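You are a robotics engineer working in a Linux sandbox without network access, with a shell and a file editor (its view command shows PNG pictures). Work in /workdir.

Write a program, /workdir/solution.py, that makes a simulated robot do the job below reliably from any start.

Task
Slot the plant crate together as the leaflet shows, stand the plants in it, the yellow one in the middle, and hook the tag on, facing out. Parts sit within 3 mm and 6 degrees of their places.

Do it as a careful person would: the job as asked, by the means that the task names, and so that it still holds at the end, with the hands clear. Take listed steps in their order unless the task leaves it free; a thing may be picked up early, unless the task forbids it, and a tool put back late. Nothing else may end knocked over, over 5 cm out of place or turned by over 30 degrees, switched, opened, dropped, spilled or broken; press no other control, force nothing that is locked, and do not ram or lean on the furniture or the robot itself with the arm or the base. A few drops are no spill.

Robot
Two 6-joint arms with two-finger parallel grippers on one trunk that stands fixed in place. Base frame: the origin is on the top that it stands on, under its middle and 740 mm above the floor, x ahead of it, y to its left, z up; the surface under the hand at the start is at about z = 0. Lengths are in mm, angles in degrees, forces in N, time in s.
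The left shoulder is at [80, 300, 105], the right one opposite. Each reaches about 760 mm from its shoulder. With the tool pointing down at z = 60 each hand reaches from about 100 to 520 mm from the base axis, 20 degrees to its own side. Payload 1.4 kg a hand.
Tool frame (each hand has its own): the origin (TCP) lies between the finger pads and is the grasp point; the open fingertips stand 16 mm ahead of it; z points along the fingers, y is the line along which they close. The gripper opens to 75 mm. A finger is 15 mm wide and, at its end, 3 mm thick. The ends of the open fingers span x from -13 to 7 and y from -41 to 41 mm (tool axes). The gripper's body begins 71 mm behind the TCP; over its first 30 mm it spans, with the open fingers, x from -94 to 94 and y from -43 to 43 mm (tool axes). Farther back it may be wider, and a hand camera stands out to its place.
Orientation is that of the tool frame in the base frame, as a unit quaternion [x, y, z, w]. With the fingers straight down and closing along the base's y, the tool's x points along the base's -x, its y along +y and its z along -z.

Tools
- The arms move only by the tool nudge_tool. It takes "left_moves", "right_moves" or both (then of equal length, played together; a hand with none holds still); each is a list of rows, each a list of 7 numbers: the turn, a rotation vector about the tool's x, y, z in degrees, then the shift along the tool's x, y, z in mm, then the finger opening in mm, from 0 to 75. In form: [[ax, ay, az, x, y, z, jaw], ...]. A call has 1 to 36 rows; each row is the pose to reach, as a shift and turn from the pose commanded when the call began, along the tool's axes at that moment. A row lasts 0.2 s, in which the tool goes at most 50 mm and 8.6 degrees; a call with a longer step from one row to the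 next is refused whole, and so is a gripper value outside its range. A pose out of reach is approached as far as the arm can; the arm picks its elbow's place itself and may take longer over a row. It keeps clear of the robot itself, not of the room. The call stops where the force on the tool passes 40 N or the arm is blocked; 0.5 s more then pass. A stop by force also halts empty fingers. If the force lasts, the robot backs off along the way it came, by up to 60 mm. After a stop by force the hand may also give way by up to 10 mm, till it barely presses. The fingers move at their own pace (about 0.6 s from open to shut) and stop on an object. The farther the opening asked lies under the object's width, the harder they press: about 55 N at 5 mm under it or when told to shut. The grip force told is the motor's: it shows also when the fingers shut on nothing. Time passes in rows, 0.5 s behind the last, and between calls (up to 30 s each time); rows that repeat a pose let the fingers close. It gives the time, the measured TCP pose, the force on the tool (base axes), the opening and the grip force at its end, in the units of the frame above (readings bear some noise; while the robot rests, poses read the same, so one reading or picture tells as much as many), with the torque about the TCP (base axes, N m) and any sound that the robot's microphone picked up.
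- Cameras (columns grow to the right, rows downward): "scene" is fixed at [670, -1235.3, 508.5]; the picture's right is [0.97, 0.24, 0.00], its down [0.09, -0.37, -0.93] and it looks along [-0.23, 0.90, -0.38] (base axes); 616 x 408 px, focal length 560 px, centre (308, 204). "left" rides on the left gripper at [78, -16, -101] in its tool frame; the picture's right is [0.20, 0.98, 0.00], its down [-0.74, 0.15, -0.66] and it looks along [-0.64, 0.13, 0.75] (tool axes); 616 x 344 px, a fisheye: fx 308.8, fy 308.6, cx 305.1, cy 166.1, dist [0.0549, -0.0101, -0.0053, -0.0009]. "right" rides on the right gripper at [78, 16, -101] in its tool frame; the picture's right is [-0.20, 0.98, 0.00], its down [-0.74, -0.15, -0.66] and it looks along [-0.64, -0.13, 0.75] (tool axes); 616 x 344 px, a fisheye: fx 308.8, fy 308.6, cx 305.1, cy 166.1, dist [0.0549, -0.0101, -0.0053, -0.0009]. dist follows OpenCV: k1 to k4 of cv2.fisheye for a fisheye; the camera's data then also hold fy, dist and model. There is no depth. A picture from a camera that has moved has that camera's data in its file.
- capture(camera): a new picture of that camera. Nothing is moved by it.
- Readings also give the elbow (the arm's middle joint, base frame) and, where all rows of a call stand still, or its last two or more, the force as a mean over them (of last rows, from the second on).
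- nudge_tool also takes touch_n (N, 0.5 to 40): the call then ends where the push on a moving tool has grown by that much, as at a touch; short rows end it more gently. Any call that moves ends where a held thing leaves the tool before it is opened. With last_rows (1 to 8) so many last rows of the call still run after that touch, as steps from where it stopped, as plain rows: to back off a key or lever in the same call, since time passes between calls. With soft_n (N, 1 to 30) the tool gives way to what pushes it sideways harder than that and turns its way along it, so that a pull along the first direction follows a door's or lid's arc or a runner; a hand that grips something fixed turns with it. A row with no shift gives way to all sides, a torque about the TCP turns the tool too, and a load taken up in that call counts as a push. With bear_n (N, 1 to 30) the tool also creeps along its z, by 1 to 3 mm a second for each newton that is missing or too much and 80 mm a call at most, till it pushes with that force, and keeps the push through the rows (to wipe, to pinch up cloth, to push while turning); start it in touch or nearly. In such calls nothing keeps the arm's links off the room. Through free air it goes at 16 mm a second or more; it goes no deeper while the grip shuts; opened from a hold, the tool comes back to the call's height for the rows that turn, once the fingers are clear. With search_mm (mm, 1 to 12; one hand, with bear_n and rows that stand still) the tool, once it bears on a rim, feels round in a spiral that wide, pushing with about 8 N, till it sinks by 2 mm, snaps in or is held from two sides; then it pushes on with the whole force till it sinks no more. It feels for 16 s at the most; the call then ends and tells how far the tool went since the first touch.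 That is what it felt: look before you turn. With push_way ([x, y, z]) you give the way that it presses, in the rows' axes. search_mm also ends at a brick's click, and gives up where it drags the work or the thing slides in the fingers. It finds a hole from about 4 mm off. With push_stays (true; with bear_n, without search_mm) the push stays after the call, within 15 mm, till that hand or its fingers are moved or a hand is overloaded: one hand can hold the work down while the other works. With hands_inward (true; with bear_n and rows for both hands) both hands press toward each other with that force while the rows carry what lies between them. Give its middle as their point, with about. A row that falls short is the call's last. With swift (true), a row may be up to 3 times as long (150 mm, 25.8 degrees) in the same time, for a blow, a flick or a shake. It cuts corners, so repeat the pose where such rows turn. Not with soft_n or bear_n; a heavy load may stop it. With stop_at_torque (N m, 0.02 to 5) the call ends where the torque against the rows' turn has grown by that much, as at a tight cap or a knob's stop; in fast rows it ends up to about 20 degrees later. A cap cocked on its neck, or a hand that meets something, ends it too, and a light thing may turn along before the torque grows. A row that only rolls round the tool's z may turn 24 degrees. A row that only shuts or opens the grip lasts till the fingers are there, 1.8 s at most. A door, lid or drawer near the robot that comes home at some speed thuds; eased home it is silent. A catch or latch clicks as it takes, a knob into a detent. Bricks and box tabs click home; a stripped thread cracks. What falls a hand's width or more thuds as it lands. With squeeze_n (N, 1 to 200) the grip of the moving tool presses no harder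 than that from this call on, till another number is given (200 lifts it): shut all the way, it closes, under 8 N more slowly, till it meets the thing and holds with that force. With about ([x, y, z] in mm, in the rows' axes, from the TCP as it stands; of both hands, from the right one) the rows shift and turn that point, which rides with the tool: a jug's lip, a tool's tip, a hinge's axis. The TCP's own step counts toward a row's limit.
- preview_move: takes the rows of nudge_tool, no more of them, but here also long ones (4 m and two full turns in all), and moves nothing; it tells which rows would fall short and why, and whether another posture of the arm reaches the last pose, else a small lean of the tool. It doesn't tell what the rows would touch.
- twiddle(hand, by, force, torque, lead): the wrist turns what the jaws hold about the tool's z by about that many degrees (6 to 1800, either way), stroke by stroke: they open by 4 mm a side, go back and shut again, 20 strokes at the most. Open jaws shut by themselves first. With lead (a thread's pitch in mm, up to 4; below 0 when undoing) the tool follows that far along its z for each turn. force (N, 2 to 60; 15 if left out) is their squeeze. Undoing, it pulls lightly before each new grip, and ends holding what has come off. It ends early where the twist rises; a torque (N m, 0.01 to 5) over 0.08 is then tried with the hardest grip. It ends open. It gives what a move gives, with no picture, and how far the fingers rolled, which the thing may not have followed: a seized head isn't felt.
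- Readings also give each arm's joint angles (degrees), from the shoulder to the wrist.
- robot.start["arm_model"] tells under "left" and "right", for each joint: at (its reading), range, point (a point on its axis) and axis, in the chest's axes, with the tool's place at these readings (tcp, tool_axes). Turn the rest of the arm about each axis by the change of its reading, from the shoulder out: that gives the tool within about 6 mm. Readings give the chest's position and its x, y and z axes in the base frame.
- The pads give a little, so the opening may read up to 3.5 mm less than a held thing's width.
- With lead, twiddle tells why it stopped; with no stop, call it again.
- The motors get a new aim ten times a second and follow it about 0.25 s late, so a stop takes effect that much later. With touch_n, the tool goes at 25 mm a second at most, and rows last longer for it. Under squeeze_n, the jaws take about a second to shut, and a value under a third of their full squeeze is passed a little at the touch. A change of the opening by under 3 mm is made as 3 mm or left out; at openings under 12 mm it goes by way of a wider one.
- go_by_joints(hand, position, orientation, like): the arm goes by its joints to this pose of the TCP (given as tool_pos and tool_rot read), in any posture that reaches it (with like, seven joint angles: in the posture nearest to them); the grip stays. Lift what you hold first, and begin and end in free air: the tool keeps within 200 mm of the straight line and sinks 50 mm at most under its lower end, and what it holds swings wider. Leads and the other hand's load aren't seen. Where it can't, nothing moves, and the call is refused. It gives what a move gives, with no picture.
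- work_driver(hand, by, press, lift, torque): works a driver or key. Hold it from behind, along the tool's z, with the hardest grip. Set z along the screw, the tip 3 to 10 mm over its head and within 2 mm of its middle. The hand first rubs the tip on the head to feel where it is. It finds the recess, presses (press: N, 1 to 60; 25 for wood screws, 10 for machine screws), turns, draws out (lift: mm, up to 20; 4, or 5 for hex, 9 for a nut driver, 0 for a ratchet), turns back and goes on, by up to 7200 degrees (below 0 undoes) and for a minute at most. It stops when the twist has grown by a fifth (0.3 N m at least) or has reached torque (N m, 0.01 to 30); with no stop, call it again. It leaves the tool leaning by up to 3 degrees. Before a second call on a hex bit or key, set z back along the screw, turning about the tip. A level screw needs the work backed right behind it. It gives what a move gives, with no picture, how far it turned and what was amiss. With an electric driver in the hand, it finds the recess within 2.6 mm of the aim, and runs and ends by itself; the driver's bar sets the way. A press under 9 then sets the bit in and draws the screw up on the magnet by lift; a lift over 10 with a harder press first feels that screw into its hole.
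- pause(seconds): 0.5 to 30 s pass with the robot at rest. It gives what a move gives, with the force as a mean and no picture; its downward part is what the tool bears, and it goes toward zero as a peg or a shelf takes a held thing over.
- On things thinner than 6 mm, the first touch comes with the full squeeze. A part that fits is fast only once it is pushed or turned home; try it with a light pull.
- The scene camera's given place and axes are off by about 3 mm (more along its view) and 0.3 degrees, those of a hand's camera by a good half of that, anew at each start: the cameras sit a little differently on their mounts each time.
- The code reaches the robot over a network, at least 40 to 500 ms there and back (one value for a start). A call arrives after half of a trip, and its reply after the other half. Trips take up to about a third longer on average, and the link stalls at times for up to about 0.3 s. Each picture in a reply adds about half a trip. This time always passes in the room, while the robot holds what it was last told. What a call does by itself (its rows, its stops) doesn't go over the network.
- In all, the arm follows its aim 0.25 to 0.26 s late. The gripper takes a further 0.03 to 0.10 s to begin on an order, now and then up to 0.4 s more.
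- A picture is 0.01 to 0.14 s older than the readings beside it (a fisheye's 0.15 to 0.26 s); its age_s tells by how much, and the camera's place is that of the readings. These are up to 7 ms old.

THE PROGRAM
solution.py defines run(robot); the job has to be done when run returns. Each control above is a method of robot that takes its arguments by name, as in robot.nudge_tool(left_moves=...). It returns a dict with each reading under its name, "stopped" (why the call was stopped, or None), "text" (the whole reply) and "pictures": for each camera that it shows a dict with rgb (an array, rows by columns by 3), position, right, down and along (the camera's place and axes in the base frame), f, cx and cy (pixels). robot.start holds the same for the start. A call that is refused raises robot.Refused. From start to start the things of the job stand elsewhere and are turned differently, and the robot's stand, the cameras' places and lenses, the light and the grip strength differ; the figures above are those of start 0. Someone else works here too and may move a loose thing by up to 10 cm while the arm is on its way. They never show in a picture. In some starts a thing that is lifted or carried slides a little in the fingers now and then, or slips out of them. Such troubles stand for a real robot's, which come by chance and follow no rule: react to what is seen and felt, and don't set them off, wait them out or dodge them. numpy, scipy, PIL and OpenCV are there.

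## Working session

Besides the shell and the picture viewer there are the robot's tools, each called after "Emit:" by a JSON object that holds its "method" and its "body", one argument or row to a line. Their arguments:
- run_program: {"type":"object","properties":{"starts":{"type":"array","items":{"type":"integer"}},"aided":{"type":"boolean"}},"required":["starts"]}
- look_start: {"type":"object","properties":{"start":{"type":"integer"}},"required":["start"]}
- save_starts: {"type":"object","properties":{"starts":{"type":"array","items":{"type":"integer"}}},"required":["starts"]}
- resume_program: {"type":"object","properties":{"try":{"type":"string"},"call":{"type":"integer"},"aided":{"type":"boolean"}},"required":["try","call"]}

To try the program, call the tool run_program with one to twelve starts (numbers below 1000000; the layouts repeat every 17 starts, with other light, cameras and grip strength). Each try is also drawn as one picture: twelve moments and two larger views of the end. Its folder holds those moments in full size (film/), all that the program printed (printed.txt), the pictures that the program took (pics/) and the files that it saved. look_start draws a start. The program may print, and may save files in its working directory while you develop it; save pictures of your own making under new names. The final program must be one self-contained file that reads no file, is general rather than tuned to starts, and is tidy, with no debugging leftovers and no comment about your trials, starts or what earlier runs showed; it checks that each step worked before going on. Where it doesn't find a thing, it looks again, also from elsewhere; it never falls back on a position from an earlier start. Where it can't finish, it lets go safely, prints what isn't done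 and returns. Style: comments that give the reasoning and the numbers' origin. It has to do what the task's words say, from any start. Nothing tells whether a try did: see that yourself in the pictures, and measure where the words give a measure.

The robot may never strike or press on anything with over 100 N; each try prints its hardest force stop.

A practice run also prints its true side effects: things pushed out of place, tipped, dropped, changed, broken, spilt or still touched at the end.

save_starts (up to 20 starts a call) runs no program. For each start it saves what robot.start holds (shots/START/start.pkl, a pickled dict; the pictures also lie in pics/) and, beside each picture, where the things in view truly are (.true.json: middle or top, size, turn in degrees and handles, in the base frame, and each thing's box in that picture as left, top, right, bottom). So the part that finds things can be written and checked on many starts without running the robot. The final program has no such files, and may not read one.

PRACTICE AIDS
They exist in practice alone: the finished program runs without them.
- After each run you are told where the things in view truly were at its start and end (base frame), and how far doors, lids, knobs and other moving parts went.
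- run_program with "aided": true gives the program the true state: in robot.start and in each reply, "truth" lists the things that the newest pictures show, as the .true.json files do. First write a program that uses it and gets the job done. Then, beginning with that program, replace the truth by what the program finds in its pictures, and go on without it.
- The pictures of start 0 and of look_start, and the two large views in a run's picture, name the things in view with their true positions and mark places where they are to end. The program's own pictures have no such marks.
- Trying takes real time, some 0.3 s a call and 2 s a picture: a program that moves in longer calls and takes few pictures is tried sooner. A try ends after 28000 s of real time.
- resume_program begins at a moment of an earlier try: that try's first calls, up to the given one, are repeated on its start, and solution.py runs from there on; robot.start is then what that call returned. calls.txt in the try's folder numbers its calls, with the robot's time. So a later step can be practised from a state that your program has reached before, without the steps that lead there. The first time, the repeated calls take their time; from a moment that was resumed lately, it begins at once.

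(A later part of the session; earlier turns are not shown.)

```bash
cd /workdir && cat src/e_job.py
```

```text
# ---------------------------------------------------------------- the job

CRAMPED = 35.  # the cost of a pose in which the hand has 2 mm of air on two sides
SEATED = (1, 1, 1, 1, 1, 2.5)  # how far a piece that went home may be from its place


class Seat:
    """A place in the crate, and the piece that has been fitted there."""

    def __init__(self, kind, at, after=(), blossom=None):
        self.kind, self.at, self.after, self.blossom, self.piece = kind, at, after, blossom, None
        self.hover = 80 - at[2, 3] if kind is POT else kind.rims[0] + 7  # a pot has to pass the posts

    def home(self):
        """Where the piece belongs on the floor, given how the pieces that bear it really stand."""
        if self.kind in (LONG, END):
            a, b = (seat.piece.at for seat in self.after)
            ends = []
            for post, other in (a, b), (b, a):
                bottoms = apply(post, [(5.9, GROOVE_OFFSET, POST_HEIGHT), (GROOVE_OFFSET, 5.9, POST_HEIGHT)])
                ends.append(bottoms[norm(bottoms - other[:3, 3], axis=1).argmin()])
            dx, dy, _ = ends[0] - ends[1]
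            return flat(*np.mean(ends, 0)[:2], np.degrees(np.arctan2(dy, dx)), FLOOR_TOP)
        if self.kind is TAG:
            top = apply(self.after[0].piece.at, [(0, 0, SLAT_HEIGHT)])[0]
            return flat(0, top[1], 0, top[2])
        return self.at


def crate_seats():
    """In the leaflet's order; the crate's front is its -y side."""
    posts = [Seat(POST, flat(x, y, yaw, FLOOR_TOP)) for x, y, yaw in MORTISES]
    longs = [Seat(LONG, flat(0, y, 0, FLOOR_TOP), after) for y, after in ((47.5, posts[::2]), (-47.5, posts[1::2]))]
    ends = [Seat(END, flat(x, 0, 90, FLOOR_TOP), after) for x, after in ((114.5, posts[:2]), (-114.5, posts[2:]))]
    # The near hole is the tightest for the hand, so it gets the nearest plant, which is held most steeply.
    pots = [Seat(POT, flat(x, 0, 0, POT_HOLE_BOTTOM), blossom=pink if x else yellow) for x in POT_HOLES]
    return posts + longs + ends + pots + [Seat(TAG, flat(0, -47.5, 0, FLOOR_TOP + SLAT_HEIGHT), longs[1:])]


class Job:
    # Survey rings: radius, height and tilt of the hand.  The first shows nearly all within reach.
    RINGS = (250, 180, 13), (180, 150, 0), (330, 200, 22)

    def __init__(self, robot):
        def pieces(kind, places):
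            return [Piece(kind.shape, at, kind) for at in places]

        kit = [('crate floor', [Piece(floor_shape())]),
               ('timber board', [Piece(rack_shape())] + pieces(POST, POST_SOCKETS)
                + pieces(LONG, LONG_HOLDERS) + pieces(END, END_HOLDERS)),
               ('plant board', [Piece(tray_shape())] + pieces(TAG, [TAG_ON_STAND]))]
        kit += [(name + ' plant', pieces(POT, [np.eye(4)])) for name in ('pink', 'yellow', 'other pink')]
        kit += [('loose part', []) for _ in POST_SOCKETS]
        self.things = [Thing(name, slice(Belief.THINGS + 3 * i, Belief.THINGS + 3 * i + 3), parts)
                       for i, (name, parts) in enumerate(kit)]
        (self.floor, self.rack, self.tray), self.plants, self.spares = self.things[:3], self.things[3:6], self.things[6:]
        self.blossom = {plant.pieces[0]: b for plant, b in zip(self.plants, (pink, yellow, pink))}
        self.seats = crate_seats()
        self.hand = Hand(robot, len(self.things))
        self.arm, self.belief = self.hand.arm, self.hand.belief
        self.held = self.goal = self.origin = None  # the piece in the fingers, its seat, and where it stood
        self.gripped = 0.  # the opening at which it was taken
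        self.fallen = None  # a piece that has slipped out, and the point where that was noticed
        self.rng = np.random.default_rng(0)

    # ------------------------------------------------------------ the map

    def bodies(self):
        return [(p, self.belief.place(t) @ p.at) for t in self.things if t.known for p in t.pieces]

    def space(self, *without):
        return Space(self.hand, self.bodies(), without)

    def in_the_way(self, camera, pieces):
        """All else that may hide the pieces, in that camera's frame."""
        bodies = self.bodies() + ([(self.held, self.belief.tool() @ self.belief.in_hand())] if self.held else [])
        return [(p.shape, inv(camera) @ T) for p, T in bodies if p not in pieces]

    def hand_skin(self, opening):
        if not self.held:
            return skin(opening)
        load = self.held.shape.skin()
        return skin(self.held.kind.width, np.c_[apply(self.belief.in_hand(), load[:, :3]), load[:, 3]])

    # ------------------------------------------------------------ moving

    def aimed(self):
        return self.arm.forward(self.hand.command + self.belief.offset)

    def route(self, start, end, opening, ground=0.):
        return self.space().route(start, end, self.hand_skin(opening), self.rng, ground)

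    def travel(self, T, opening=None):
        """Up to cruising height and over to the point of it that is nearest to T."""
        hand = self.hand
        opening = hand.jaw if opening is None else opening
        space, points = self.space(), self.hand_skin(max(opening, hand.jaw))
        first, last = (hand.joints(space.above(P, points)) for P in (self.aimed(), T))
        if norm(first - hand.command) > .5:
            hand.play(hand.rows(self.route(hand.command, first, hand.jaw), 20))
        hand.play(hand.rows(self.route(first, last, opening, CRUISE - 18)), None if self.held else opening)

    def move(self, T):
        self.hand.play(self.hand.rows(self.route(self.hand.command, self.hand.joints(T), self.hand.jaw), 20))

    def approach(self, T, away):
        """From cruising height, or from near by, to T along the line from T + away."""
        start = self.hand.joints(shifted(T, away))
        self.hand.ease(T, away, self.route(self.hand.command, start, self.hand.jaw)[:-1])

    # ------------------------------------------------------------ looking

    def match(self, view, pieces, where, least, doubts):
        """Whether the picture shows the pieces at where(x), or None if too little of them is in view.

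        Each of the doubts lets more of the state give way.  They are tried in turn till the
        outline fits well, and a bolder one has to fit clearly better to be believed.
        """
        belief, best = self.belief, None
        others = self.in_the_way(belief.camera(), pieces)
        for rank, doubt in enumerate(doubts):
            for slot, spread in doubt:
                belief.loosen(slot, spread)
            prior = belief.expect(where)
            match = track(view, pieces, prior[0], prior[2], others, self.rng)
            if match.seen < least and not rank:
                return None
            score = match.share - .07 * rank
            if match.seen >= least and self.credible(view, match, pieces[0], others) and (not best or score > best[0]):
                best = score, belief.P.copy(), prior, match
            if best and best[0] > .8 - .07 * rank:
                break
        if best:
            _, belief.P, prior, match = best
            belief.update(*prior, match)
            for piece, at in zip(pieces, match.places):
                piece.at = at
        return bool(best)

    def credible(self, view, match, piece, others):
        if piece.kind is POT and piece is not self.held:  # the pots are all alike
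            if (blooms(view, match.T, self.blossom[piece]) is False
                    or any(shape is POT.shape and norm((T - match.T)[:3, 3]) < 40 for shape, T in others)):
                return False
        # A board that is off by one socket still has over half of its many edges in place.
        return match.share > (.68 if match.seen > 300 else .58) and match.surprise < 35

    def see(self, view, thing, least=None):
        """A loose thing creeps when it is touched; at second thought, it or the arm's errors have jumped."""
        doubts = [[(thing.slot, (.5, .5, .15))], [(thing.slot, (4, 4, 1.2)), (Belief.OFFSET, (0, *5 * [.4]))]]
        return self.match(view, thing.pieces, lambda x: self.belief.place(thing, x), least or thing.ample, doubts)

    def see_held(self, view):
        """The pads fix a flat part sideways, but between them it can slide and swing."""
        rock = .5 if self.held.kind is POT else .03
        doubts = [[(Belief.GRIP, spread)] for spread in (
            (.5, rock / 2, .5, rock, .5, rock), (3, .1, 3, .7, 4, .5), (6, .1, 9, .7, 15, .5))]
        return self.match(view, [self.held], lambda x: self.belief.tool(x) @ self.belief.in_hand(x), 25, doubts)

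    def look(self):
        view = self.hand.look()
        if self.held:
            if not self.holds():
                raise Retry('a %s has slipped' % self.held.kind.name)
            self.see_held(view)
        return view

    def look_at(self, point):
        """A picture that has the point just over the fingertips, taken from well above the work."""
        ways = np.array(list(itertools.product(range(0, 45, 5), range(230, 500, 30))))
        poses = np.array([aim(point, self.arm.bearing(point), tilt) @ pose(position=-far * SIGHT - CAMERA[:3, 3])
                          for tilt, far in ways])
        opening = self.hand.jaw if self.held else 75
        points = self.hand_skin(opening)
        cost = (self.space().cost(poses, points) + ways @ (.1, .1)
                + np.maximum(CRUISE + 25 - lowest(poses, points), 0))
        self.travel(poses[cost.argmin()], opening)
        return self.look()

    def observe(self, thing):
        """Take a picture and bring the held part and the thing up to date."""
        view = self.look()
        if self.see(view, thing, 25) is False:  # its place is known closely, so a corner of it will do
            raise Moved(thing)
        return view

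    def inspect(self, thing, piece):
        """Look over the thing before reaching in: from near by, the camera sees little of it."""
        view = self.look_at((self.belief.place(thing) @ piece.at)[:3, 3] * (1, 1, 0) + 30 * UP)
        if not self.see(view, thing):
            raise Moved(thing)
        group = (self.tray, *self.plants)
        for other in group if thing in group else ():
            if other.pieces and other is not thing:
                self.see(view, other)
        return view

    def refit(self, view, piece, spread, thing=None):
        """Measure how one piece sits in the crate: whether it was found, or None if it hardly shows."""
        camera = self.belief.camera()
        frame = inv(camera) @ self.belief.place(thing or self.floor)
        match = track(view, [Piece(piece.shape)], frame @ piece.at, np.diag(np.square(spread)),
                      self.in_the_way(camera, [piece]), self.rng)
        if match.seen >= 20 and match.share >= .55:
            piece.at = inv(frame) @ match.T
            return True
        if piece.kind is POT:  # the slats hide the pot, but not its flowers
            return blooms(view, frame @ piece.at, self.blossom[piece])
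        return None if match.seen < 30 else False

    def find_grooves(self, view, thing, post):
        """A post that has been on its side may be a quarter turn off on the map."""
        camera = self.belief.camera()
        frame, others = inv(camera) @ self.belief.place(thing), self.in_the_way(camera, [post])
        post.settle(max((post.at @ flat(yaw=yaw) for yaw in range(0, 360, 90)), key=lambda at: track(
            view, [Piece(post.shape)], frame @ at, np.eye(6), others, self.rng).evidence))

    def sweep(self, ring, bearings):
        """Pictures from along a ring round the arm's base, with the joint readings of each."""
        radius, height, tilt = ring
        poses = [aim(self.arm.around(b, radius, height), b, tilt) for b in bearings]
        self.travel(poses[0], 75)
        shots = []
        for T in poses:
            self.hand.play(self.hand.rows([self.hand.joints(T)]))
            shots.append((self.hand.look(), self.belief.q))
        return shots

    def cameras(self, shots):
        mount = CAMERA @ twist(self.belief.x[Belief.MOUNT])
        return [(view, self.arm.forward(q + self.belief.offset) @ mount) for view, q in shots]

    def locate(self, thing, shots, centre, reach):
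        """Search the pictures for the thing, and put it on the map if its outline fits somewhere."""
        shots = self.cameras(shots)
        plan, best = Plan(shots, centre, reach), (0, None, None)
        if thing in self.plants:
            taken = [T[:2, 3] for p, T in self.bodies() if p.kind is POT and p not in thing.pieces]
            guesses = [g for g in plan.plants(self.blossom[thing.pieces[0]])
                       if all(norm(g[:2] - t) > 45 for t in taken)][:3]
        else:
            guesses = plan.outlines(thing.pieces)
        spread = np.diag(np.square([12, 12, 2, .6, .6, 2]))
        for guess in guesses:
            z = self.ground_at(guess[:2]) if thing in self.plants else 0.
            place = flat(*guess, z)
            sights = [(view, camera, inv(camera) @ place, self.in_the_way(camera, thing.pieces))
                      for view, camera in shots]
            sights.sort(key=lambda s: -Samples(s[0], posed(thing.pieces, s[2]), s[3]).weight.sum() / norm(s[2][:3, 3]))
            for view, camera, expected, others in sights[:2]:
                match = track(view, thing.pieces, expected, spread, others, self.rng)
                if match.seen > thing.ample and match.share > max(.6, best[0]):
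                    best = match.share, camera @ match.T, z
        if best[0]:
            _, T, thing.z = best
            yaw = yaw_of(T)
            if thing is self.floor:  # the same both ways round: its front is the side the kit is laid out to
                front = yaw_of(self.belief.place(self.floor if thing.known else self.rack))
                if len(thing.pieces) < 12:
                    yaw = front + (yaw - front + 90) % 180 - 90
            # At this low angle, a degree of doubt in the camera's pitch is 3 % of the distance.
            out = (T[:3, 3] - self.arm.base) * (1, 1, 0)
            self.belief.reset(thing.slot, (*T[:2, 3], yaw), (.015 * norm(out), .015 * norm(out), 2))
            self.belief.P[thing.slot, thing.slot] += np.outer(.03 * out, .03 * out)
            thing.known = True
        return bool(best[0])

    def locate_lying(self, thing, shots, centre, reach):
        """The same for a post or a pot on its side: every way round is tried on each reddish patch."""
        piece = thing.pieces[0]
        bare, shots = [Piece(piece.shape)], self.cameras(shots)
        parts = [(p.shape, T) for p, T in self.bodies() if p.kind and p is not piece]
        plan = Plan([(view.without([(s, inv(camera) @ T) for s, T in parts]), camera) for view, camera in shots],
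                    centre, reach)
        rolls = (0,) if piece.kind is POT else range(0, 360, 90)
        ways = [flat(yaw=yaw) @ pose(turn([0, 90, 0])) @ flat(yaw=roll, z=-25)
                for yaw in range(0, 360, 30) for roll in rolls]
< truncated lines 279-428 >
...self):
        return abs(self.hand.width - self.gripped) < 3

    def take(self, thing, piece, turned, grasp):
        kind, hand, belief = piece.kind, self.hand, self.belief

        def target():
            return belief.place(thing) @ piece.at @ turned @ grasp

        self.travel(backed(target(), kind.run_in), kind.opening)
        if kind in (POT, TAG):
            self.move(backed(target(), kind.run_in))
        before = target()
        self.observe(thing)
        if norm((target() - before)[:3, 3]) > 30:
            raise Retry('the %s is not where it seemed' % thing.name)
        lift = self.way_out(thing, piece)
        self.move(backed(target(), kind.run_in))
        hand.straight(target(), 5)
        self.observe(thing)
        if norm((target() - belief.tool())[:3, 3]) > 12:
            hand.balk(target(), 'the hand is not at the %s' % kind.name)
        # Shutting shakes the joints free of their friction, and the arm then settles on its command.
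        hand.straight(target())
        hand.set_jaw(0, squeeze_n=kind.squeeze)
        hand.set_jaw(0)
        if abs(hand.width - kind.width + 1) > 3.5:  # the pads give by about a millimetre
            hand.set_jaw(kind.opening)
            hand.slide(-kind.run_in * belief.tool()[:3, 2])
            raise Retry('the fingers did not close on the %s' % kind.name)
        # The pads square the part up; along them it sits as far off as the hand was.
        miss = untwist(inv(target()) @ belief.tool())
        belief.grasp, self.held, self.gripped = inv(grasp), piece, hand.width
        belief.reset(Belief.GRIP, (-miss[0], 0, -miss[2], 0, -miss[4], 0), (1.5, .15, 1.5, .25, 1, .25))
        self.origin = thing, piece.rest
        thing.pieces.remove(piece)
        piece.settle(np.eye(4))
        belief.loosen(thing.slot, (2, 2, .5))
        hand.slide(lift)
        self.look()

    def let_go(self):
        """Open and draw back; the held part has to be on the map by now."""
        hand, kind = self.hand, self.held.kind
        self.held = None
        hand.relax()
        hand.set_jaw(kind.release, squeeze_n=200)
        hand.slide(-kind.run_in * self.belief.tool()[:3, 2])

    def put(self):
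        kind, belief = self.held.kind, self.belief
        if not self.goal:
            return self.set_down()
        self.inspect(self.floor, self.floor.pieces[0])
        grasp = inv(belief.in_hand())[None]
        ratings = [(seat, *self.rate_seat(seat, grasp)) for seat in self.open_seats(kind, self.held)]
        seat, cost, turns = min(ratings, key=lambda r: r[1][0] - 20 * (r[0] is self.goal))
        if kind is POT and cost[0] > CRAMPED and (grasp[0, 2, 2] > -.8 or np.isinf(cost[0])):
            return self.set_down()
        if np.isinf(cost[0]):
            raise GiveUp('the %s cannot be brought to its place' % kind.name)
        height = self.insert(seat, turns[0])
        seat.piece = self.held
        seat.piece.settle(seat.home() @ turns[0])
        self.floor.pieces.append(seat.piece)
        self.let_go()
        if not self.refit(self.observe(self.floor), seat.piece, SEATED) or height > 2.5:
            self.confirm(self.inspect(self.floor, seat.piece), seat, height > 2.5 and kind is not POT)

    def confirm(self, view, seat, doubtful=False):
        """A piece that is seen out of its seat has to be taken again."""
        piece = seat.piece
        if doubtful or self.refit(view, piece, SEATED) is False:
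            if not self.refit(view, piece, (3, 3, 15, 4, 4, 6)):
                seat.piece = None
                raise GiveUp('a %s has left its place' % seat.kind.name)
            error = untwist(inv(piece.rest) @ piece.at)
            if norm(error[:3]) > 3 or norm(error[3:]) > 6:
                seat.piece = None
                piece.settle(piece.at)
                raise Retry('a %s is not home' % seat.kind.name)

    def insert(self, seat, turned):
        """Peck at the rim, lightly, till the part goes in; then press it home.

        Sliding about on the rim would only rock the posts.  So after each miss the hand
        rises, corrects what the picture showed, and comes down again.
        """
        kind, hand, belief = seat.kind, self.hand, self.belief
        foot = flat(z=kind.foot)

        def tool_for(x, y, yaw, height):
            return belief.place(self.floor) @ seat.home() @ turned @ flat(x, y, yaw, height) @ inv(belief.in_hand())

        def measure():
            """x, y, yaw and height of the part's foot against its home."""
            self.observe(self.floor)
            E = inv(belief.place(self.floor) @ seat.home() @ turned @ foot) @ belief.tool() @ belief.in_hand() @ foot
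            return np.array([E[0, 3], E[1, 3], yaw_of(E), E[2, 3]])

        def margin(error):
            """Positive where the part would go in."""
            across = np.abs(error[..., 1]) + kind.play[2] * np.abs(np.radians(error[..., 2]))
            return np.minimum(kind.play[0] - np.abs(error[..., 0]), kind.play[1] - across)

        # What the camera may have got wrong, weighted by how well it explains the misses so far.
        # A fifth of the guesses are far out, for when an outline has caught a wrong edge.
        biases = self.rng.normal(size=(750, 3)) * kind.doubt * np.repeat((1, 3), (600, 150))[:, None]
        odds = np.ones(len(biases))

        def chances(error):
            return np.clip(.5 + margin(error[..., None, :3] + biases), 0, 1)

        def descend(error):
            for rim in kind.rims:
                hand.slide(-(error[3] - rim + 6) * UP, 2)
                error = measure()
                if error[3] > rim - 3:
                    break
            return error

        entry, hover = kind.rims[0], seat.hover
        self.travel(tool_for(0, 0, 0, hover + 14))
        measure()
        for _ in range(3):
            self.approach(tool_for(0, 0, 0, hover), 14 * UP)
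            error = measure()
            hand.learn(belief.tool())
            if kind is not POT or margin(error) > -2.5:
                break
        wish, patience = np.zeros(3), 0
        for count in range(24):
            hand.ease(tool_for(*wish, entry + 3.5), (hover - entry + 7) * UP)
            before = measure()
            hand.learn(belief.tool(), max(1 / (count + 1.4), .35))  # a running mean
            patience += 1
            if chances(before) @ odds < (.8 - .1 * patience) * (chances(wish) @ odds):
                continue
            error = descend(before)
            if error[3] < kind.rims[-1] - 3:
                break
            odds *= 1 - .85 * chances(before)
            wish, patience = -biases[(chances(-biases) @ odds).argmax()], 0
        else:
            raise Retry('the %s does not go in' % kind.name)
        # The arm gives about 0.6 N for each mm that the command lies beyond the seat.  Where it is
        # blocked it slides off sideways, so the push ends there: the part drops the last bit by itself.
        for beyond in (2,) if kind is POT else (3, 6, 6, 6):
            hand.slide(-(error[3] + beyond) * UP, 6)
            error = measure()
            if error[3] < 1.5 or norm(error[:2]) > 4:
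                break
        if error[3] > 8:
            raise Retry('the %s does not go home' % kind.name)
        return max(error[3], 0)

    def spot(self, T, space, air):
        """The held part's pose T let down to the ground, if that is even there and it has that much air."""
        load = self.held.shape.skin()
        grounds = {self.ground_at(point[:2]) for point in apply(T, load[:, :3])}
        place = shifted(T, (max(grounds) - lowest(T, load)) * UP)
        if len(grounds) == 1 and space.gaps(shifted(place, 25 * UP), load).min() > air:
            return place

    def free_place(self, pitch, radii, sides):
        """The best free place for the held part, pitched so about the line along which the fingers close."""
        kind, space, grasp = self.held.kind, self.space(), inv(self.belief.in_hand())
        attitude = pose(turn([0, pitch, 0])) @ flat(yaw=np.degrees(np.arctan2(grasp[0, 1], grasp[1, 1])))
        steep = np.array([T for T, cost in kind.rescues if cost < 50])
        best = 4 * CRAMPED, None
        for bearing, radius, side in itertools.product(range(-70, 20, 8), radii, sides):
            place = self.spot(flat(*self.arm.around(bearing, radius, 0)[:2], bearing + side) @ attitude, space, 22)
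            if place is None:
                continue
            cost, turns = self.rate(kind, place, grasp[None], space, kind.opening, 30 * UP)
            cost = cost[0] + norm(place[:3, 3] - self.belief.tool()[:3, 3]) / 50
            if pitch and cost < best[0]:
                cost += self.rate(kind, place, steep, space, kind.opening, 30 * UP)[0].min()
            if cost < best[0]:
                best = cost, place @ turns[0]
        return best[1]

    def set_down(self):
        """Stand the held part on a free spot, where it can be taken again from above.

        If it is held too flat for that, lay it crosswise near the base: there the wrist leans far both ways.
        """
        belief, grasp = self.belief, inv(self.belief.in_hand())
        place = self.free_place(0, range(330, 500, 30), (0,))
        if place is None:
            place = self.free_place(0, (240, 280, 320), (-90, 90))
        if place is None:
            place = self.free_place(90 * np.sign(-grasp[2, 0]), (240, 280, 320, 360), (-90, -60, 60, 90))
        if place is None:
            raise GiveUp('there is no room to set the %s down' % self.held.kind.name)
        self.travel(shifted(place, 25 * UP) @ grasp)
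        self.see(self.look(), self.tray)
        self.approach(shifted(place, -5 * UP) @ inv(belief.in_hand()), 30 * UP)
        self.release(place)

    def vacant(self, piece):
        return next(t for t in (self.plants if piece.kind is POT else self.spares) if not t.pieces)

    def release(self, place):
        """Let go of the held part, which stays by itself about at that place."""
        T = self.belief.tool() @ self.belief.in_hand()
        self.enter(self.vacant(self.held), self.held, pose(place[:3, :3], (*T[:2, 3], place[2, 3])))
        self.let_go()

    def save_plant(self):
        """The pot has slid down and hangs by its flowers: stand it up, right here if there is room."""
        belief = self.belief
        belief.grasp = inv(belief.tool()) @ shifted(belief.tool() @ belief.in_hand(), -22 * UP)
        belief.reset(Belief.GRIP, 0, (6, 2, 6, 3, 6, 3))
        self.gripped = self.hand.width
        self.look()
        T = belief.tool() @ belief.in_hand()
        place = self.spot(flat(*T[:2, 3], yaw_of(T)), self.space(), 4)
        if place is None:
            return self.set_down()
        self.hand.slide((place[2, 3] - T[2, 3] - 2) * UP, 4)
        self.release(place)

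    def recover(self):
        """Put the piece that slipped out back on the map: it may have dropped into its holder again."""
        (piece, point), (thing, at) = self.fallen, self.origin
        piece.settle(at)
        if thing.pieces and piece.kind is not POT:
            view = self.look_at((self.belief.place(thing) @ at)[:3, 3] * (1, 1, 0) + 30 * UP)
            if not self.see(view, thing):
                raise Moved(thing)
            if self.refit(view, piece, (8, 1, .5, 2, .5, 1), thing):
                piece.settle(at @ flat(x=(inv(at) @ piece.at)[0, 3]))
                thing.pieces.append(piece)
                self.fallen = None
                return
        if not piece.kind.rescues:
            raise GiveUp('a %s has fallen where it cannot be taken by its faces' % piece.kind.name)
        thing = self.vacant(piece)
        self.enter(thing, piece, flat(*point[:2], 0, self.ground_at(point[:2])))
        self.fallen = None
        raise Moved(thing)

    def withdraw(self):
        """Out of whatever the hand is in, the way it came."""
        T = self.belief.tool()
        if self.held:
            self.hand.set_jaw(0)  # if the part has slipped, the fingers may still be closing
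        if self.held and not self.holds():
            if self.held.kind is POT and self.hand.width > 25:
                return self.save_plant()
            self.fallen, self.held = (self.held, (T @ self.belief.in_hand())[:3, 3]), None
        low = lowest(T, self.hand_skin(self.hand.jaw)[-len(self.held.shape.skin()) if self.held else 0:])
        if low < 80:
            self.hand.relax()
            self.hand.slide((85 - low) * UP if self.held else -45 * T[:3, 2])

    # ------------------------------------------------------------ the whole

    def step(self):
        """Fit the next part in the leaflet's order; after the last one, look over the crate."""
        kind = self.held.kind if self.held else next(seat.kind for seat in self.seats if not seat.piece)
        if not self.held:
            sources = self.sources(kind)
            for thing, piece in sources:
                if thing in self.spares:
                    self.find_grooves(self.inspect(thing, piece), thing, piece)
            if kind in (POT, TAG):
                self.inspect(*sources[0])
            *pick, self.goal = self.choose(kind)
            self.take(*pick)
        self.put()

    def do(self):
        self.survey()
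        attempts, missing = collections.Counter(), None
        while True:
            done = sum(bool(seat.piece) for seat in self.seats)
            attempts[done] += 1
            if attempts[done] > 14:
                raise GiveUp('too many attempts at one part')
            try:
                if missing:
                    self.find_again(missing)
                    missing = None
                if self.fallen:
                    self.recover()
                if done == len(self.seats):
                    view = self.inspect(self.floor, self.floor.pieces[0])
                    for seat in self.seats:
                        self.confirm(view, seat)
                    return
                self.step()
            except Retry as why:
                print('Trying again:', why)
                missing = why.thing if isinstance(why, Moved) else missing
                with contextlib.suppress(Retry):  # then the way up to cruising height has to do
                    self.withdraw()

    def leave(self):
        """Set down what is still held, and take the hand away from the work."""
        with contextlib.suppress(Retry, GiveUp):
            if self.held:
                self.withdraw()
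            if self.held:
                self.set_down()
        with contextlib.suppress(Retry):
            self.travel(aim(self.arm.around(-30, 250, 180), -30, 13), self.hand.jaw if self.held else 75)


def run(robot):
    job = Job(robot)
    try:
        job.do()
        print('The crate is built, planted and tagged.')
    except (GiveUp, Retry) as why:
        left = [seat.kind.name for seat in job.seats if not seat.piece]
        print('Stopped: %s.  Not done: %s.' % (why, ', '.join(left) or 'the last check'))
    job.leave()
```

```bash
cd /workdir && sed -n 276,432p src/e_job.py
```

```text
        rolls = (0,) if piece.kind is POT else range(0, 360, 90)
        ways = [flat(yaw=yaw) @ pose(turn([0, 90, 0])) @ flat(yaw=roll, z=-25)
                for yaw in range(0, 360, 30) for roll in rolls]

        def fitted(shot, T, spread):
            view, camera = shot
            match = track(view, bare, inv(camera) @ T, spread, self.in_the_way(camera, [piece]), self.rng)
            return match, camera @ match.T

        for point in plan.patches(piece.kind.width / 2 + BOARD_TOP):
            shots.sort(key=lambda s: -Samples(s[0], [(POT.shape, inv(s[1]) @ shifted(flat(z=-25), point))], [])
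                       .weight.sum() / norm(s[1][:3, 3] - point))
            fits = [fitted(shots[0], shifted(way, point), np.diag(np.square([7, 7, 7, 10, 10, 8]))) for way in ways]
            fits.sort(key=lambda f: -f[0].evidence)
            # A second picture, from elsewhere, settles the distance and throws out chance matches.
            pairs = [(match, *fitted(shots[1], T, match.covariance + np.diag(np.square([2, 2, 2, 1, 1, 1]))))
                     for match, T in fits[:5]]
            first, second, T = max(pairs, key=lambda p: p[0].evidence + p[1].evidence)
            if min(first.share, second.share) > .65 and min(first.seen, second.seen) > 30:
                self.enter(thing, piece, T)
                return True
        return False

    def enter(self, thing, piece, T):
        """Put a part that is on its own on the map."""
        self.belief.reset(thing.slot, (*T[:2, 3], 0), (4, 4, 2))
        thing.z, thing.known, thing.pieces = T[2, 3], True, [piece]
        piece.settle(pose(T[:3, :3]))

    def ground_at(self, xy):
        local = np.abs(inv(self.belief.place(self.tray)) @ (*xy, 0, 1))
        return BOARD_TOP if self.tray.known and local[0] < 120 and local[1] < 150 else 0.

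    def survey(self):
        bearings = np.arange(-60, 61, 15.)
        shots = self.sweep(self.RINGS[0], bearings)
        for ring in self.RINGS[1:]:
            bearings = bearings[::-1]
            shots += self.sweep(ring, bearings)
            if not self.rack.known:
                level_camera(self.belief, shots)
            for thing in self.rack, self.floor, self.tray, *self.plants:
                if not thing.known and (thing is self.rack or self.rack.known):
                    self.locate(thing, shots, self.arm.around(0, 350, 0), 520)
            if all(thing.known for thing in self.things if thing.pieces):
                return
        raise GiveUp('not found: ' + ', '.join(t.name for t in self.things if t.pieces and not t.known))

    def find_again(self, thing):
        """It may have been moved, or have fallen over: look from above, then from farther and farther round."""
        centre = self.belief.place(thing)[:3, 3] * (1, 1, 0)
        view = self.look_at(centre + 30 * UP)
        self.belief.loosen(thing.slot, (6, 6, 2))
        if self.see(view, thing):
            return
        shots, piece = [(view, self.belief.q)], thing.pieces[0]

        def found(reach):
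            if piece.kind is POT:
                piece.settle(np.eye(4))
            return (thing not in self.spares and self.locate(thing, shots, centre, reach)
                    or piece.kind and self.locate_lying(thing, shots, centre, reach))

        bearing = self.arm.bearing(centre)
        for side in -1, 1:
            shots.append((self.look_at(centre + turn([0, 0, bearing]) @ (-50, 70 * side, 30)), self.belief.q))
        if found(200):
            return
        rings = sorted(self.RINGS, key=lambda ring: abs(ring[0] + 120 - norm(centre - self.arm.base)))
        for ring, span in zip(rings, (15, 30, 60)):
            shots += self.sweep(ring, np.unique(np.clip(bearing + np.arange(-span, span + 1, 15), -75, 65)))
            if found(320 + 3 * span):
                return
        raise GiveUp('the %s cannot be found' % thing.name)

    # ------------------------------------------------------------ choosing grasps

    def rate(self, kind, place, grasps, space, opening, lift, lean=0.):
        """Cost of each grasp on a part at that place, and the turn of the part that gives it."""
        ways = np.array(list(itertools.product(kind.yaws, np.unique([-lean, 0, lean]))))
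        turns = np.array([flat(yaw=yaw) @ pose(turn([roll, 0, 0])) for yaw, roll in ways])
        T = place @ turns[:, None] @ grasps
        cost = (space.cost(T, skin(opening)) + .5 * space.cost(backed(T, kind.run_in), skin(opening))
                + .5 * space.cost(shifted(T, lift), skin(kind.width)) + np.abs(ways[:, 1:]))
        return cost.min(0), turns[cost.argmin(0)]

    def rate_seat(self, seat, grasps):
        kind = seat.kind
        return self.rate(kind, self.belief.place(self.floor) @ seat.home(), grasps, self.space(),
                         kind.release, (seat.hover + 16) * UP)

    def way_out(self, thing, piece):
        """Up out of the holder; where that is free, also inward, as the arm reaches higher there."""
        kind, place = piece.kind, self.belief.place(thing) @ piece.at
        if thing is self.floor:
            return (kind.rims[0] + 12) * UP
        inward = unit((self.arm.base - place[:3, 3]) * (1, 1, 0))
        free = {POT: 12 * inward, TAG: 22 * (inward @ place[:3, 0]) * place[:3, 0]}
        return kind.lift * UP + free.get(kind, 0)

    def open_seats(self, kind, piece=None):
        return [s for s in self.seats if s.kind is kind and not s.piece
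                and (piece is None or s.blossom is self.blossom.get(piece))]

    def sources(self, kind):
        """The pieces still to be fitted, each with the thing it is on, nearest first."""
        fitted = [s.piece for s in self.seats]
        return sorted(((t, p) for t in self.things for p in t.of(kind) if p not in fitted),
                      key=lambda s: norm((self.belief.place(s[0]) @ s[1].at)[:3, 3] - self.arm.base))

    def choose(self, kind):
        """The next piece, with the thing it is on, its turn, its grasp and its seat, if it can go there."""
        def take_cost(t, p, space):
            lean = 3.5 * (kind in (LONG, END) and t is self.rack)  # a holder lets a slat lean by 5 degrees
            return self.rate(kind, self.belief.place(t) @ p.at, grasps, space, kind.opening, self.way_out(t, p), lean)

        for thing, piece in self.sources(kind):
            if piece.lies:
                grasps, extra = (np.array(column) for column in zip(*kind.rescues))
                cost, turns = take_cost(thing, piece, self.space(piece))
                best = (cost + extra).argmin()
                if cost[best] < 4 * CRAMPED:
                    return thing, piece, turns[best], grasps[best], None
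        # One that lies too close to others may come free when they are gone.
        sources, seats = [s for s in self.sources(kind) if not s[1].lies], self.open_seats(kind)
        if not sources:
            raise GiveUp('a fallen %s is out of reach' % kind.name)
        grasps, extra = (np.array(column) for column in zip(*kind.grasps))
        takes = [take_cost(t, p, self.space(p)) for t, p in sources]
        puts = np.array([self.rate_seat(seat, grasps)[0] for seat in seats])
        if kind is POT:
            # One that is too far for a grasp that also suits the crate is taken anyhow, and set down nearer.
            for (seat, put), (source, take) in itertools.product(zip(seats, puts), zip(sources, takes)):
                cost = take[0] + extra + np.minimum(put, 2 * CRAMPED)
                if seat.blossom is self.blossom[source[1]] and cost.min() < 4 * CRAMPED:
                    return (*source, take[1][cost.argmin()], grasps[cost.argmin()], seat)
            raise GiveUp('no plant is within reach')
        # Each of the others must keep a seat that it can be taken to once its neighbours are gone.
        cleared = self.space(*(p for _, p in sources))
        later = np.array([take_cost(t, p, cleared)[0] for t, p in sources])[:, None] + puts + extra
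        now = np.array([take for take, _ in takes])[:, None] + puts + extra
        later = np.minimum(later.min(2), 1000)
        total, i, j = min((now[i, j].min() + later[range(len(sources)), order].sum() - later[i, j], i, j)
                          for order in itertools.permutations(range(len(seats)), len(sources))
                          for i, j in enumerate(order))
        if np.isinf(total):
            raise GiveUp('no grasp takes a %s to its place' % kind.name)
        best = now[i, j].argmin()
        return (*sources[i], takes[i][1][best], grasps[best], seats[j])

    # ------------------------------------------------------------ taking and putting

    def holds(self):
        return abs(self.hand.width - self.gripped) < 3

    def take(self, thing, piece, turned, grasp):
        kind, hand, belief = piece.kind, self.hand, self.belief
```

```bash
cd /workdir && cat src/a_shapes.py
```

```text
"""Slot the plant crate together, stand the plants in it and hook the tag on.

The right arm does all of it; the left one stays where it is, clear of the leaflet.
The joint readings are degrees off while the joinery has 0.75 mm of play, so every
fit is made by the hand camera: outlines of the kit's parts are matched to the
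picture, and a Kalman filter keeps the arm's errors, the places of the things and
the seat of the held part in the fingers.  Lengths are in mm, angles in degrees.
"""
import collections
import contextlib
import copy
import functools
import itertools
from dataclasses import dataclass

import cv2
import numpy as np
from scipy.linalg import block_diag
from scipy.optimize import least_squares
from scipy.spatial import ConvexHull, cKDTree
from scipy.spatial.transform import Rotation


class Retry(Exception):
    """The step at hand has to be planned anew."""


class Moved(Retry):
    """A thing is not where the map has it."""

    def __init__(self, thing):
        super().__init__('the %s is not where it was' % thing.name)
        self.thing = thing


class GiveUp(Exception):
    """The job cannot be finished."""


# ---------------------------------------------------------------- poses (4 x 4)

inv = np.linalg.inv
norm = np.linalg.norm
UP = np.array([0., 0., 1.])


def pose(rotation=np.eye(3), position=(0, 0, 0)):
    position = np.asarray(position, float)
    T = np.zeros(np.broadcast_shapes(rotation.shape[:-2], position.shape[:-1]) + (4, 4))
    T[..., :3, :3], T[..., :3, 3], T[..., 3, 3] = rotation, position, 1
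    return T


def turn(vector):
    vector = np.asarray(vector, float)
    matrices = Rotation.from_rotvec(vector.reshape(-1, 3), degrees=True).as_matrix()
    return matrices.reshape(vector.shape + (3,))


def turn_of(T):
    vectors = Rotation.from_matrix(T[..., :3, :3].reshape(-1, 3, 3)).as_rotvec(degrees=True)
    return vectors.reshape(T.shape[:-2] + (3,))


def twist(v):
    """Pose from a shift and a rotation vector."""
    return pose(turn(v[..., 3:]), v[..., :3])


def untwist(T):
    return np.concatenate([T[..., :3, 3], turn_of(T)], -1)


def flat(x=0., y=0., yaw=0., z=0.):
    return pose(turn([0, 0, yaw]), (x, y, z))


def yaw_of(T):
    return np.degrees(np.arctan2(T[1, 0], T[0, 0]))


def shifted(T, shift):
    return pose(position=shift) @ T


def backed(T, distance):
    """The tool pose drawn back along its fingers."""
    return T @ flat(z=-distance)


def aim(position, heading, tilt):
    """Tool pose that closes level, its fingers tilted from straight down toward the heading."""
    return pose(turn([0, 0, heading]) @ turn([0, -tilt, 0]) @ np.diag([-1., 1, -1]), position)


def apply(T, points):
    return np.asarray(points) @ np.swapaxes(T[..., :3, :3], -1, -2) + T[..., None, :3, 3]


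def unit(v):
    return v / (norm(v, axis=-1, keepdims=True) + 1e-12)


# ---------------------------------------------------------------- the kit
# All sizes were measured on the kit with the hand camera.

class Shape:
    """Edge samples to match in pictures, boxes that hide edges, and solids to keep clear of."""

    def __init__(self, is_round=False):
        self.points, self.tangents, self.bevels = np.zeros((3, 0, 3))
        self.line, self.weight = np.zeros(0, int), np.zeros(0)
        self.boxes, self.solids, self.is_round = [], [], is_round

    def add(self, points, tangents, weight=1., bevel=(0, 0, 0)):
        """The bevel leads from the axis of a rounded edge out to where a sharp one would be."""
        self.points = np.vstack([self.points, points])
        self.tangents = np.vstack([self.tangents, tangents])
        self.bevels = np.vstack([self.bevels, np.tile(bevel, (len(points), 1))])
        self.line = np.r_[self.line, np.full(len(points), self.line.max(initial=0) + 1)]
        self.weight = np.r_[self.weight, np.full(len(points), weight)]

    def edge(self, a, b, weight=1., count=None, bevel=(0, 0, 0)):
        a, b = np.array(a, float), np.array(b, float)
        length = norm(b - a)
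        count = count or max(3, round(length / (1.5 if length < 30 else 3)))
        end = min(1 / length, .2)  # corners are blurred in the picture
        along = end + (1 - 2 * end) * (np.arange(count) + .5) / count
        self.add(a + along[:, None] * (b - a), np.tile(unit(b - a), (count, 1)), weight, bevel)

    def loop(self, corners, z, weight=1., count=None):
        for a, b in zip(corners, np.roll(corners, -1, 0)):
            self.edge((*a, z), (*b, z), weight, count)

    def prism(self, corners, low, high, weight=1., count=None):
        self.loop(corners, low, weight, count)
        self.loop(corners, high, weight, count)
        for corner in corners:
            self.edge((*corner, low), (*corner, high), weight)

    def arc(self, x, z, radius, first=0, last=354, count=60):
        a = np.radians(np.linspace(first, last, count))
        self.add(np.c_[x + radius * np.cos(a), radius * np.sin(a), np.full(count, z)],
                 np.c_[-np.sin(a), np.cos(a), np.zeros(count)])

    def box(self, x0, x1, y0, y1, z0, z1):
        self.boxes.append([[x0, y0, z0], [x1, y1, z1]])

    def solid(self, x, y, length, width, low, high, radius=0.):
        self.solids.append([x, y, (low + high) / 2, length / 2, width / 2, (high - low) / 2, radius])

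    def block(self, x, y, length, width, low, high, weight=1.):
        self.prism(rectangle(x, y, length, width), low, high, weight)
        self.box(x - length / 2, x + length / 2, y - width / 2, y + width / 2, low, high)
        self.solid(x, y, length, width, low, high)

    def skin(self):
        """Points (x, y, z, radius) that stand for the shape while it is carried."""
        x, y, z, dx, dy, dz, radius = self.solids[0]
        if self.is_round:
            plan = [(radius * np.cos(a), radius * np.sin(a)) for a in np.arange(8) * np.pi / 4]
        else:
            plan = itertools.product(np.linspace(-dx, dx, 2 + int(dx / 15)), (-dy, dy))
        return np.array([(x + a, y + b, z + c, 0) for a, b in plan for c in (-dz, 0, dz)])


def rectangle(x, y, length, width):
    return np.array([(-1, -1), (1, -1), (1, 1), (-1, 1)]) * (length / 2, width / 2) + (x, y)


FLOOR_TOP, BOARD_TOP = 20., 8.
MORTISES = [(112, 45, 180), (112, -45, 90), (-112, 45, -90), (-112, -45, 0)]  # x, y, post's yaw
POT_HOLES, POT_HOLE_BOTTOM = (-66, 66, 0), 8.
POST_HEIGHT, TENON, SLAT_HEIGHT = 58., 11., 50.
GROOVE_OFFSET = -2.5  # of a groove's middle from the post's, toward the outside of the crate
TAG_ON_STAND = flat(0, -100, 0, 48)


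def floor_shape():
    s = Shape()
    s.block(0, 0, 252, 118, 0, FLOOR_TOP, .3)  # rounded and pale like the table: counts less
    for x, y, _ in MORTISES:
        s.loop(rectangle(x, y, 14.5, 14.5), FLOOR_TOP, count=8)
    for x in POT_HOLES:
        s.arc(x, FLOOR_TOP, 22)
    return s


def post_shape():
    """Origin in the middle of the shoulder; the grooves, 7.5 wide and 6 deep, open to +x and +y."""
    s = Shape()
    h, e, a, b = 11.9, 5.9, GROOVE_OFFSET - 3.75, GROOVE_OFFSET + 3.75
    s.prism(np.array([(-h, -h), (h, -h), (h, a), (e, a), (e, b), (h, b),
                      (h, h), (b, h), (b, e), (a, e), (a, h), (-h, h)]), 0, POST_HEIGHT, count=6)
    for plan in (-h, h, -h, a), (-h, a, -h, h), (-h, e, -h, e), (b, h, b, h):
        s.box(*plan, 0, POST_HEIGHT)
    s.loop(rectangle(0, 0, 13, 13), -TENON, count=8)
    for corner in rectangle(0, 0, 13, 13):
        s.edge((*corner, -TENON), (*corner, 0))
    s.box(-6.5, 6.5, -6.5, 6.5, -TENON, 1)
    s.solid(0, 0, 24, 24, -TENON, POST_HEIGHT)
    return s


def slat_shape(length):
    """Origin in the middle of the lower edge; the long edges are rounded, the ends cut square."""
    s = Shape()
    x, r = length / 2, 1.3
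    for side in -1, 1:
        for z, out in (0, -r), (SLAT_HEIGHT, r):
            s.edge((-x, 3 * side, z), (x, 3 * side, z), bevel=(0, r * side, out))
            s.edge((x * side, -2.5, z), (x * side, 2.5, z), count=6)
        for y in -3, 3:
            s.edge((x * side, y, r), (x * side, y, SLAT_HEIGHT - r))
    s.box(-x, x, -3, 3, 0, SLAT_HEIGHT)
    s.solid(0, 0, length, 6, 0, SLAT_HEIGHT)
    return s


@functools.cache
def pot_shape(far=200., high=150.):
    """Origin under the pot; the outline is the one seen from (-far, 0, high)."""
    s = Shape(is_round=True)
    # The flanks lie where the sight lines touch the cone and the band that tops it.
    cone, band = np.degrees(np.arccos(np.clip([-(19 + .145 * high) / far, -26.4 / far], -.95, .95)))
    for side in 1, -1:
        s.edge(turn([0, 0, side * cone]) @ (19, 0, 0), turn([0, 0, side * cone]) @ (23.9, 0, 34), count=20)
        s.edge(turn([0, 0, side * band]) @ (26.4, 0, 38), turn([0, 0, side * band]) @ (26.4, 0, 50), count=6)
    s.arc(0, 0, 19, *((cone + 8, 352 - cone, 20) if high > -10 else (0, 351, 40)))
    s.arc(0, 38, 26.4, band + 5, 355 - band, 24)
    if high < 60:
        s.arc(0, 50, 26.4, band + 5, 355 - band, 24)
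    else:  # from above the rim shows against the soil, and at its sides
        s.arc(0, 50, 23.3, 95, 265, 30)
        s.arc(0, 50, 26.4, 70, band, 6)
        s.arc(0, 50, 26.4, 360 - band, 290, 6)
        share = (38 - s.points[:, 2:]) / (high - s.points[:, 2:])
        under_band = norm((s.points + share * ((-far, 0, high) - s.points))[:, :2], axis=1) < 26.9
        s.weight[under_band & (s.points[:, 2] < 37)] = 0
    for top in 10, 24:
        s.box(0, 12, -16 - .145 * top, 16 + .145 * top, top - 9, 50)
    s.box(0, 12, -24, 24, 36, 49)
    s.box(-15, 15, -22, 22, 55, 90)  # the flowers
    s.solid(0, 0, 0, 0, 0, 91, 26.5)
    return s


def tag_shape():
    """Origin under the middle of the hook's bridge; the writing faces -y."""
    s = Shape()
    s.loop(np.array([(-25, -7), (25, -7), (25, -4), (12, -4),
                     (12, 7), (-12, 7), (-12, -4), (-25, -4)]), 3, count=8)
    for y, width, low in (-5.5, 50, -31), (5.5, 24, -12):  # the plate and the hook's leg
        s.loop(rectangle(0, y, width, 3), low, count=8)
        for corner in rectangle(0, y, width, 3):
            s.edge((*corner, low), (*corner, 3))
        s.box(-width / 2, width / 2, y - 1.5, y + 1.5, low, 3)
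    s.box(-12, 12, -7, 7, 0, 3)
    s.solid(0, 0, 50, 14, -31, 3)
    return s


POST_SOCKETS = [flat(x, -110, yaw, 20) for x, yaw in ((-78, 0), (-26, 90), (26, 90), (78, 0))]
LONG_HOLDERS = [flat(0, y, 0, BOARD_TOP) for y in (60, 120)]
END_HOLDERS = [flat(x, -20, 0, BOARD_TOP) for x in (-58, 58)]


def rack_shape():
    """The board that holds the timber."""
    s = Shape()
    s.block(0, 0, 240, 300, 0, BOARD_TOP, .4)
    s.block(0, -110, 210, 40, BOARD_TOP, 20, .5)
    for holders, length in (LONG_HOLDERS, 140), (END_HOLDERS, 50):
        for holder, side in itertools.product(holders, (-7.6, 7.6)):
            s.block(holder[0, 3], holder[1, 3] + side, length, 8.2, BOARD_TOP, 19.5, .3)
    return s


def tray_shape():
    """The board that holds the plants, with the tag's stand."""
    s = Shape()
    s.block(0, 0, 240, 300, 0, BOARD_TOP, .4)
    s.block(*TAG_ON_STAND[:2, 3], 80, 6, BOARD_TOP, TAG_ON_STAND[2, 3])
    return s


@dataclass(eq=False)
class Kind:
    """How one kind of part is taken and fitted."""
    name: str
    shape: Shape
    width: float       # between the fingers
    opening: float     # of the fingers on the way in
    release: float     # of the fingers when letting go
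    squeeze: float     # N
    grasps: list       # (tool pose on the part, cost)
    yaws: tuple        # turns that leave the part looking the same
    run_in: float      # the fingers are clear of the part this far back along the tool
    lift: float        # the part is free of its holder this far up
    rims: tuple        # the part meets a rim of its seat this far above home
    foot: float        # height on the part of the face that meets the rim
    play: tuple        # at the rim: along x, along y, and half the length that has to go in
    doubt: tuple       # how far the camera may misjudge x, y and yaw
    slack: tuple       # how far the part may stray in its seat: shift and turn
    rescues: list = () # grasps for when it lies on its side


def grasps(x, z, headings, tilts, best):
    """The camera sees most of the work at the best tilt, so others cost a little."""
    return [(aim((x, 0, z), h, t), abs(t - best) / 10) for h in headings for t in tilts]


def rescues(heights, headings, shorts):
    """The hand clears the table at tilts from -50 to 60: a part held otherwise cannot be stood up at once."""
    return [(backed(aim((0, 0, z), h, t), short), short + (0 if -50 <= t <= 60 else 50 + abs(t) / 5))
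            for z, h, short in itertools.product(heights, headings, shorts)
            for t in (*range(-120, -39, 10), *range(50, 141, 10))]


POST = Kind('post', post_shape(), 24, 44, 38, 200,
            grasps(0, 44, (0, 90, 180, 270), range(5, 50, 5), 15), (0,),
            45, 25, (TENON,), -TENON, (.75, .75, 0), (.6, .3, 0), (.6, .6, .1, .15, .15, 2),
            rescues((44, 30, 14), (0, 90, 180, 270), (8, 11)))
LONG = Kind('long slat', slat_shape(210), 6, 30, 22, 200,
            grasps(-62, 42, (0,), range(0, 40, 5), 15), (0, 180),
            35, 22, (POST_HEIGHT,), 0, (1, .75, 105), (.8, .3, .2), (.7, .6, .1, .7, .05, .25))
END = Kind('end slat', slat_shape(76), 6, 30, 20, 200,
           grasps(0, 42, (0,), range(5, 55, 5), 15), (0, 180),
           40, 25, (POST_HEIGHT,), 0, (1, .75, 38), (.8, .3, .3), (.7, .6, .1, .7, .1, .6))
# A plant is taken by the band under its rim, and gently; the farthest ones need the fingertips.
POT = Kind('plant', pot_shape(), 53, 75, 62, 10,
           [(backed(aim((-3, 0, 55 - t / 9), 0, t), short), abs(t - 20) / 10 + short)
            for short in (0, 6) for t in (*range(10, 50, 5), *range(50, 66, 3))],
           tuple(range(0, 360, 15)), 70, 25, (12,), 0, (2.5, 2.5, 0), (1, 1, 0), (1.5, 1.5, .3, .7, .7, .01),
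           rescues((45,), (0,), (3, 8)))
# The tag is held by the fingertips, as one of them has to pass between the slat and the flowers.
TAG = Kind('tag', tag_shape(), 14, 34, 20, 15,
           [(backed(T, 8) @ flat(x=x), cost + x / 2) for x in (0, 5)
            for T, cost in grasps(0, 0, (0, 180), np.arange(20, 56, 2.5), 25)], (0,),
           35, 42, (31, 12), -12, (2, 1, 12), (.5, .5, .5), (1.5, .7, .2, 1.5, .3, 1.5))


class Piece:
    """A shape and its pose on the thing that bears it."""

    def __init__(self, shape, at=np.eye(4), kind=None):
        self.shape, self.kind = shape, kind
        self.settle(at)

    def settle(self, at):
        self.at = self.rest = at

    @property
    def lies(self):
        return self.at[2, 2] < .7

    def likely(self):
        """Where it was seen last, but standing as gravity makes it."""
        stray = inv(self.rest) @ self.at
        return self.rest @ flat(*np.clip(stray[:2, 3], -3, 3), yaw_of(stray))


class Thing:
    """Pieces that stand level and move together; slot is their place in the filter's state."""

    def __init__(self, name, slot, pieces):
        self.name, self.slot, self.pieces = name, slot, pieces
        self.z, self.known = 0., False

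    def of(self, kind):
        return [p for p in self.pieces if p.kind is kind]

    @property
    def ample(self):
        """So many edge samples tell the thing from a chance match."""
        return 40 if self.pieces[0].kind else 100
```

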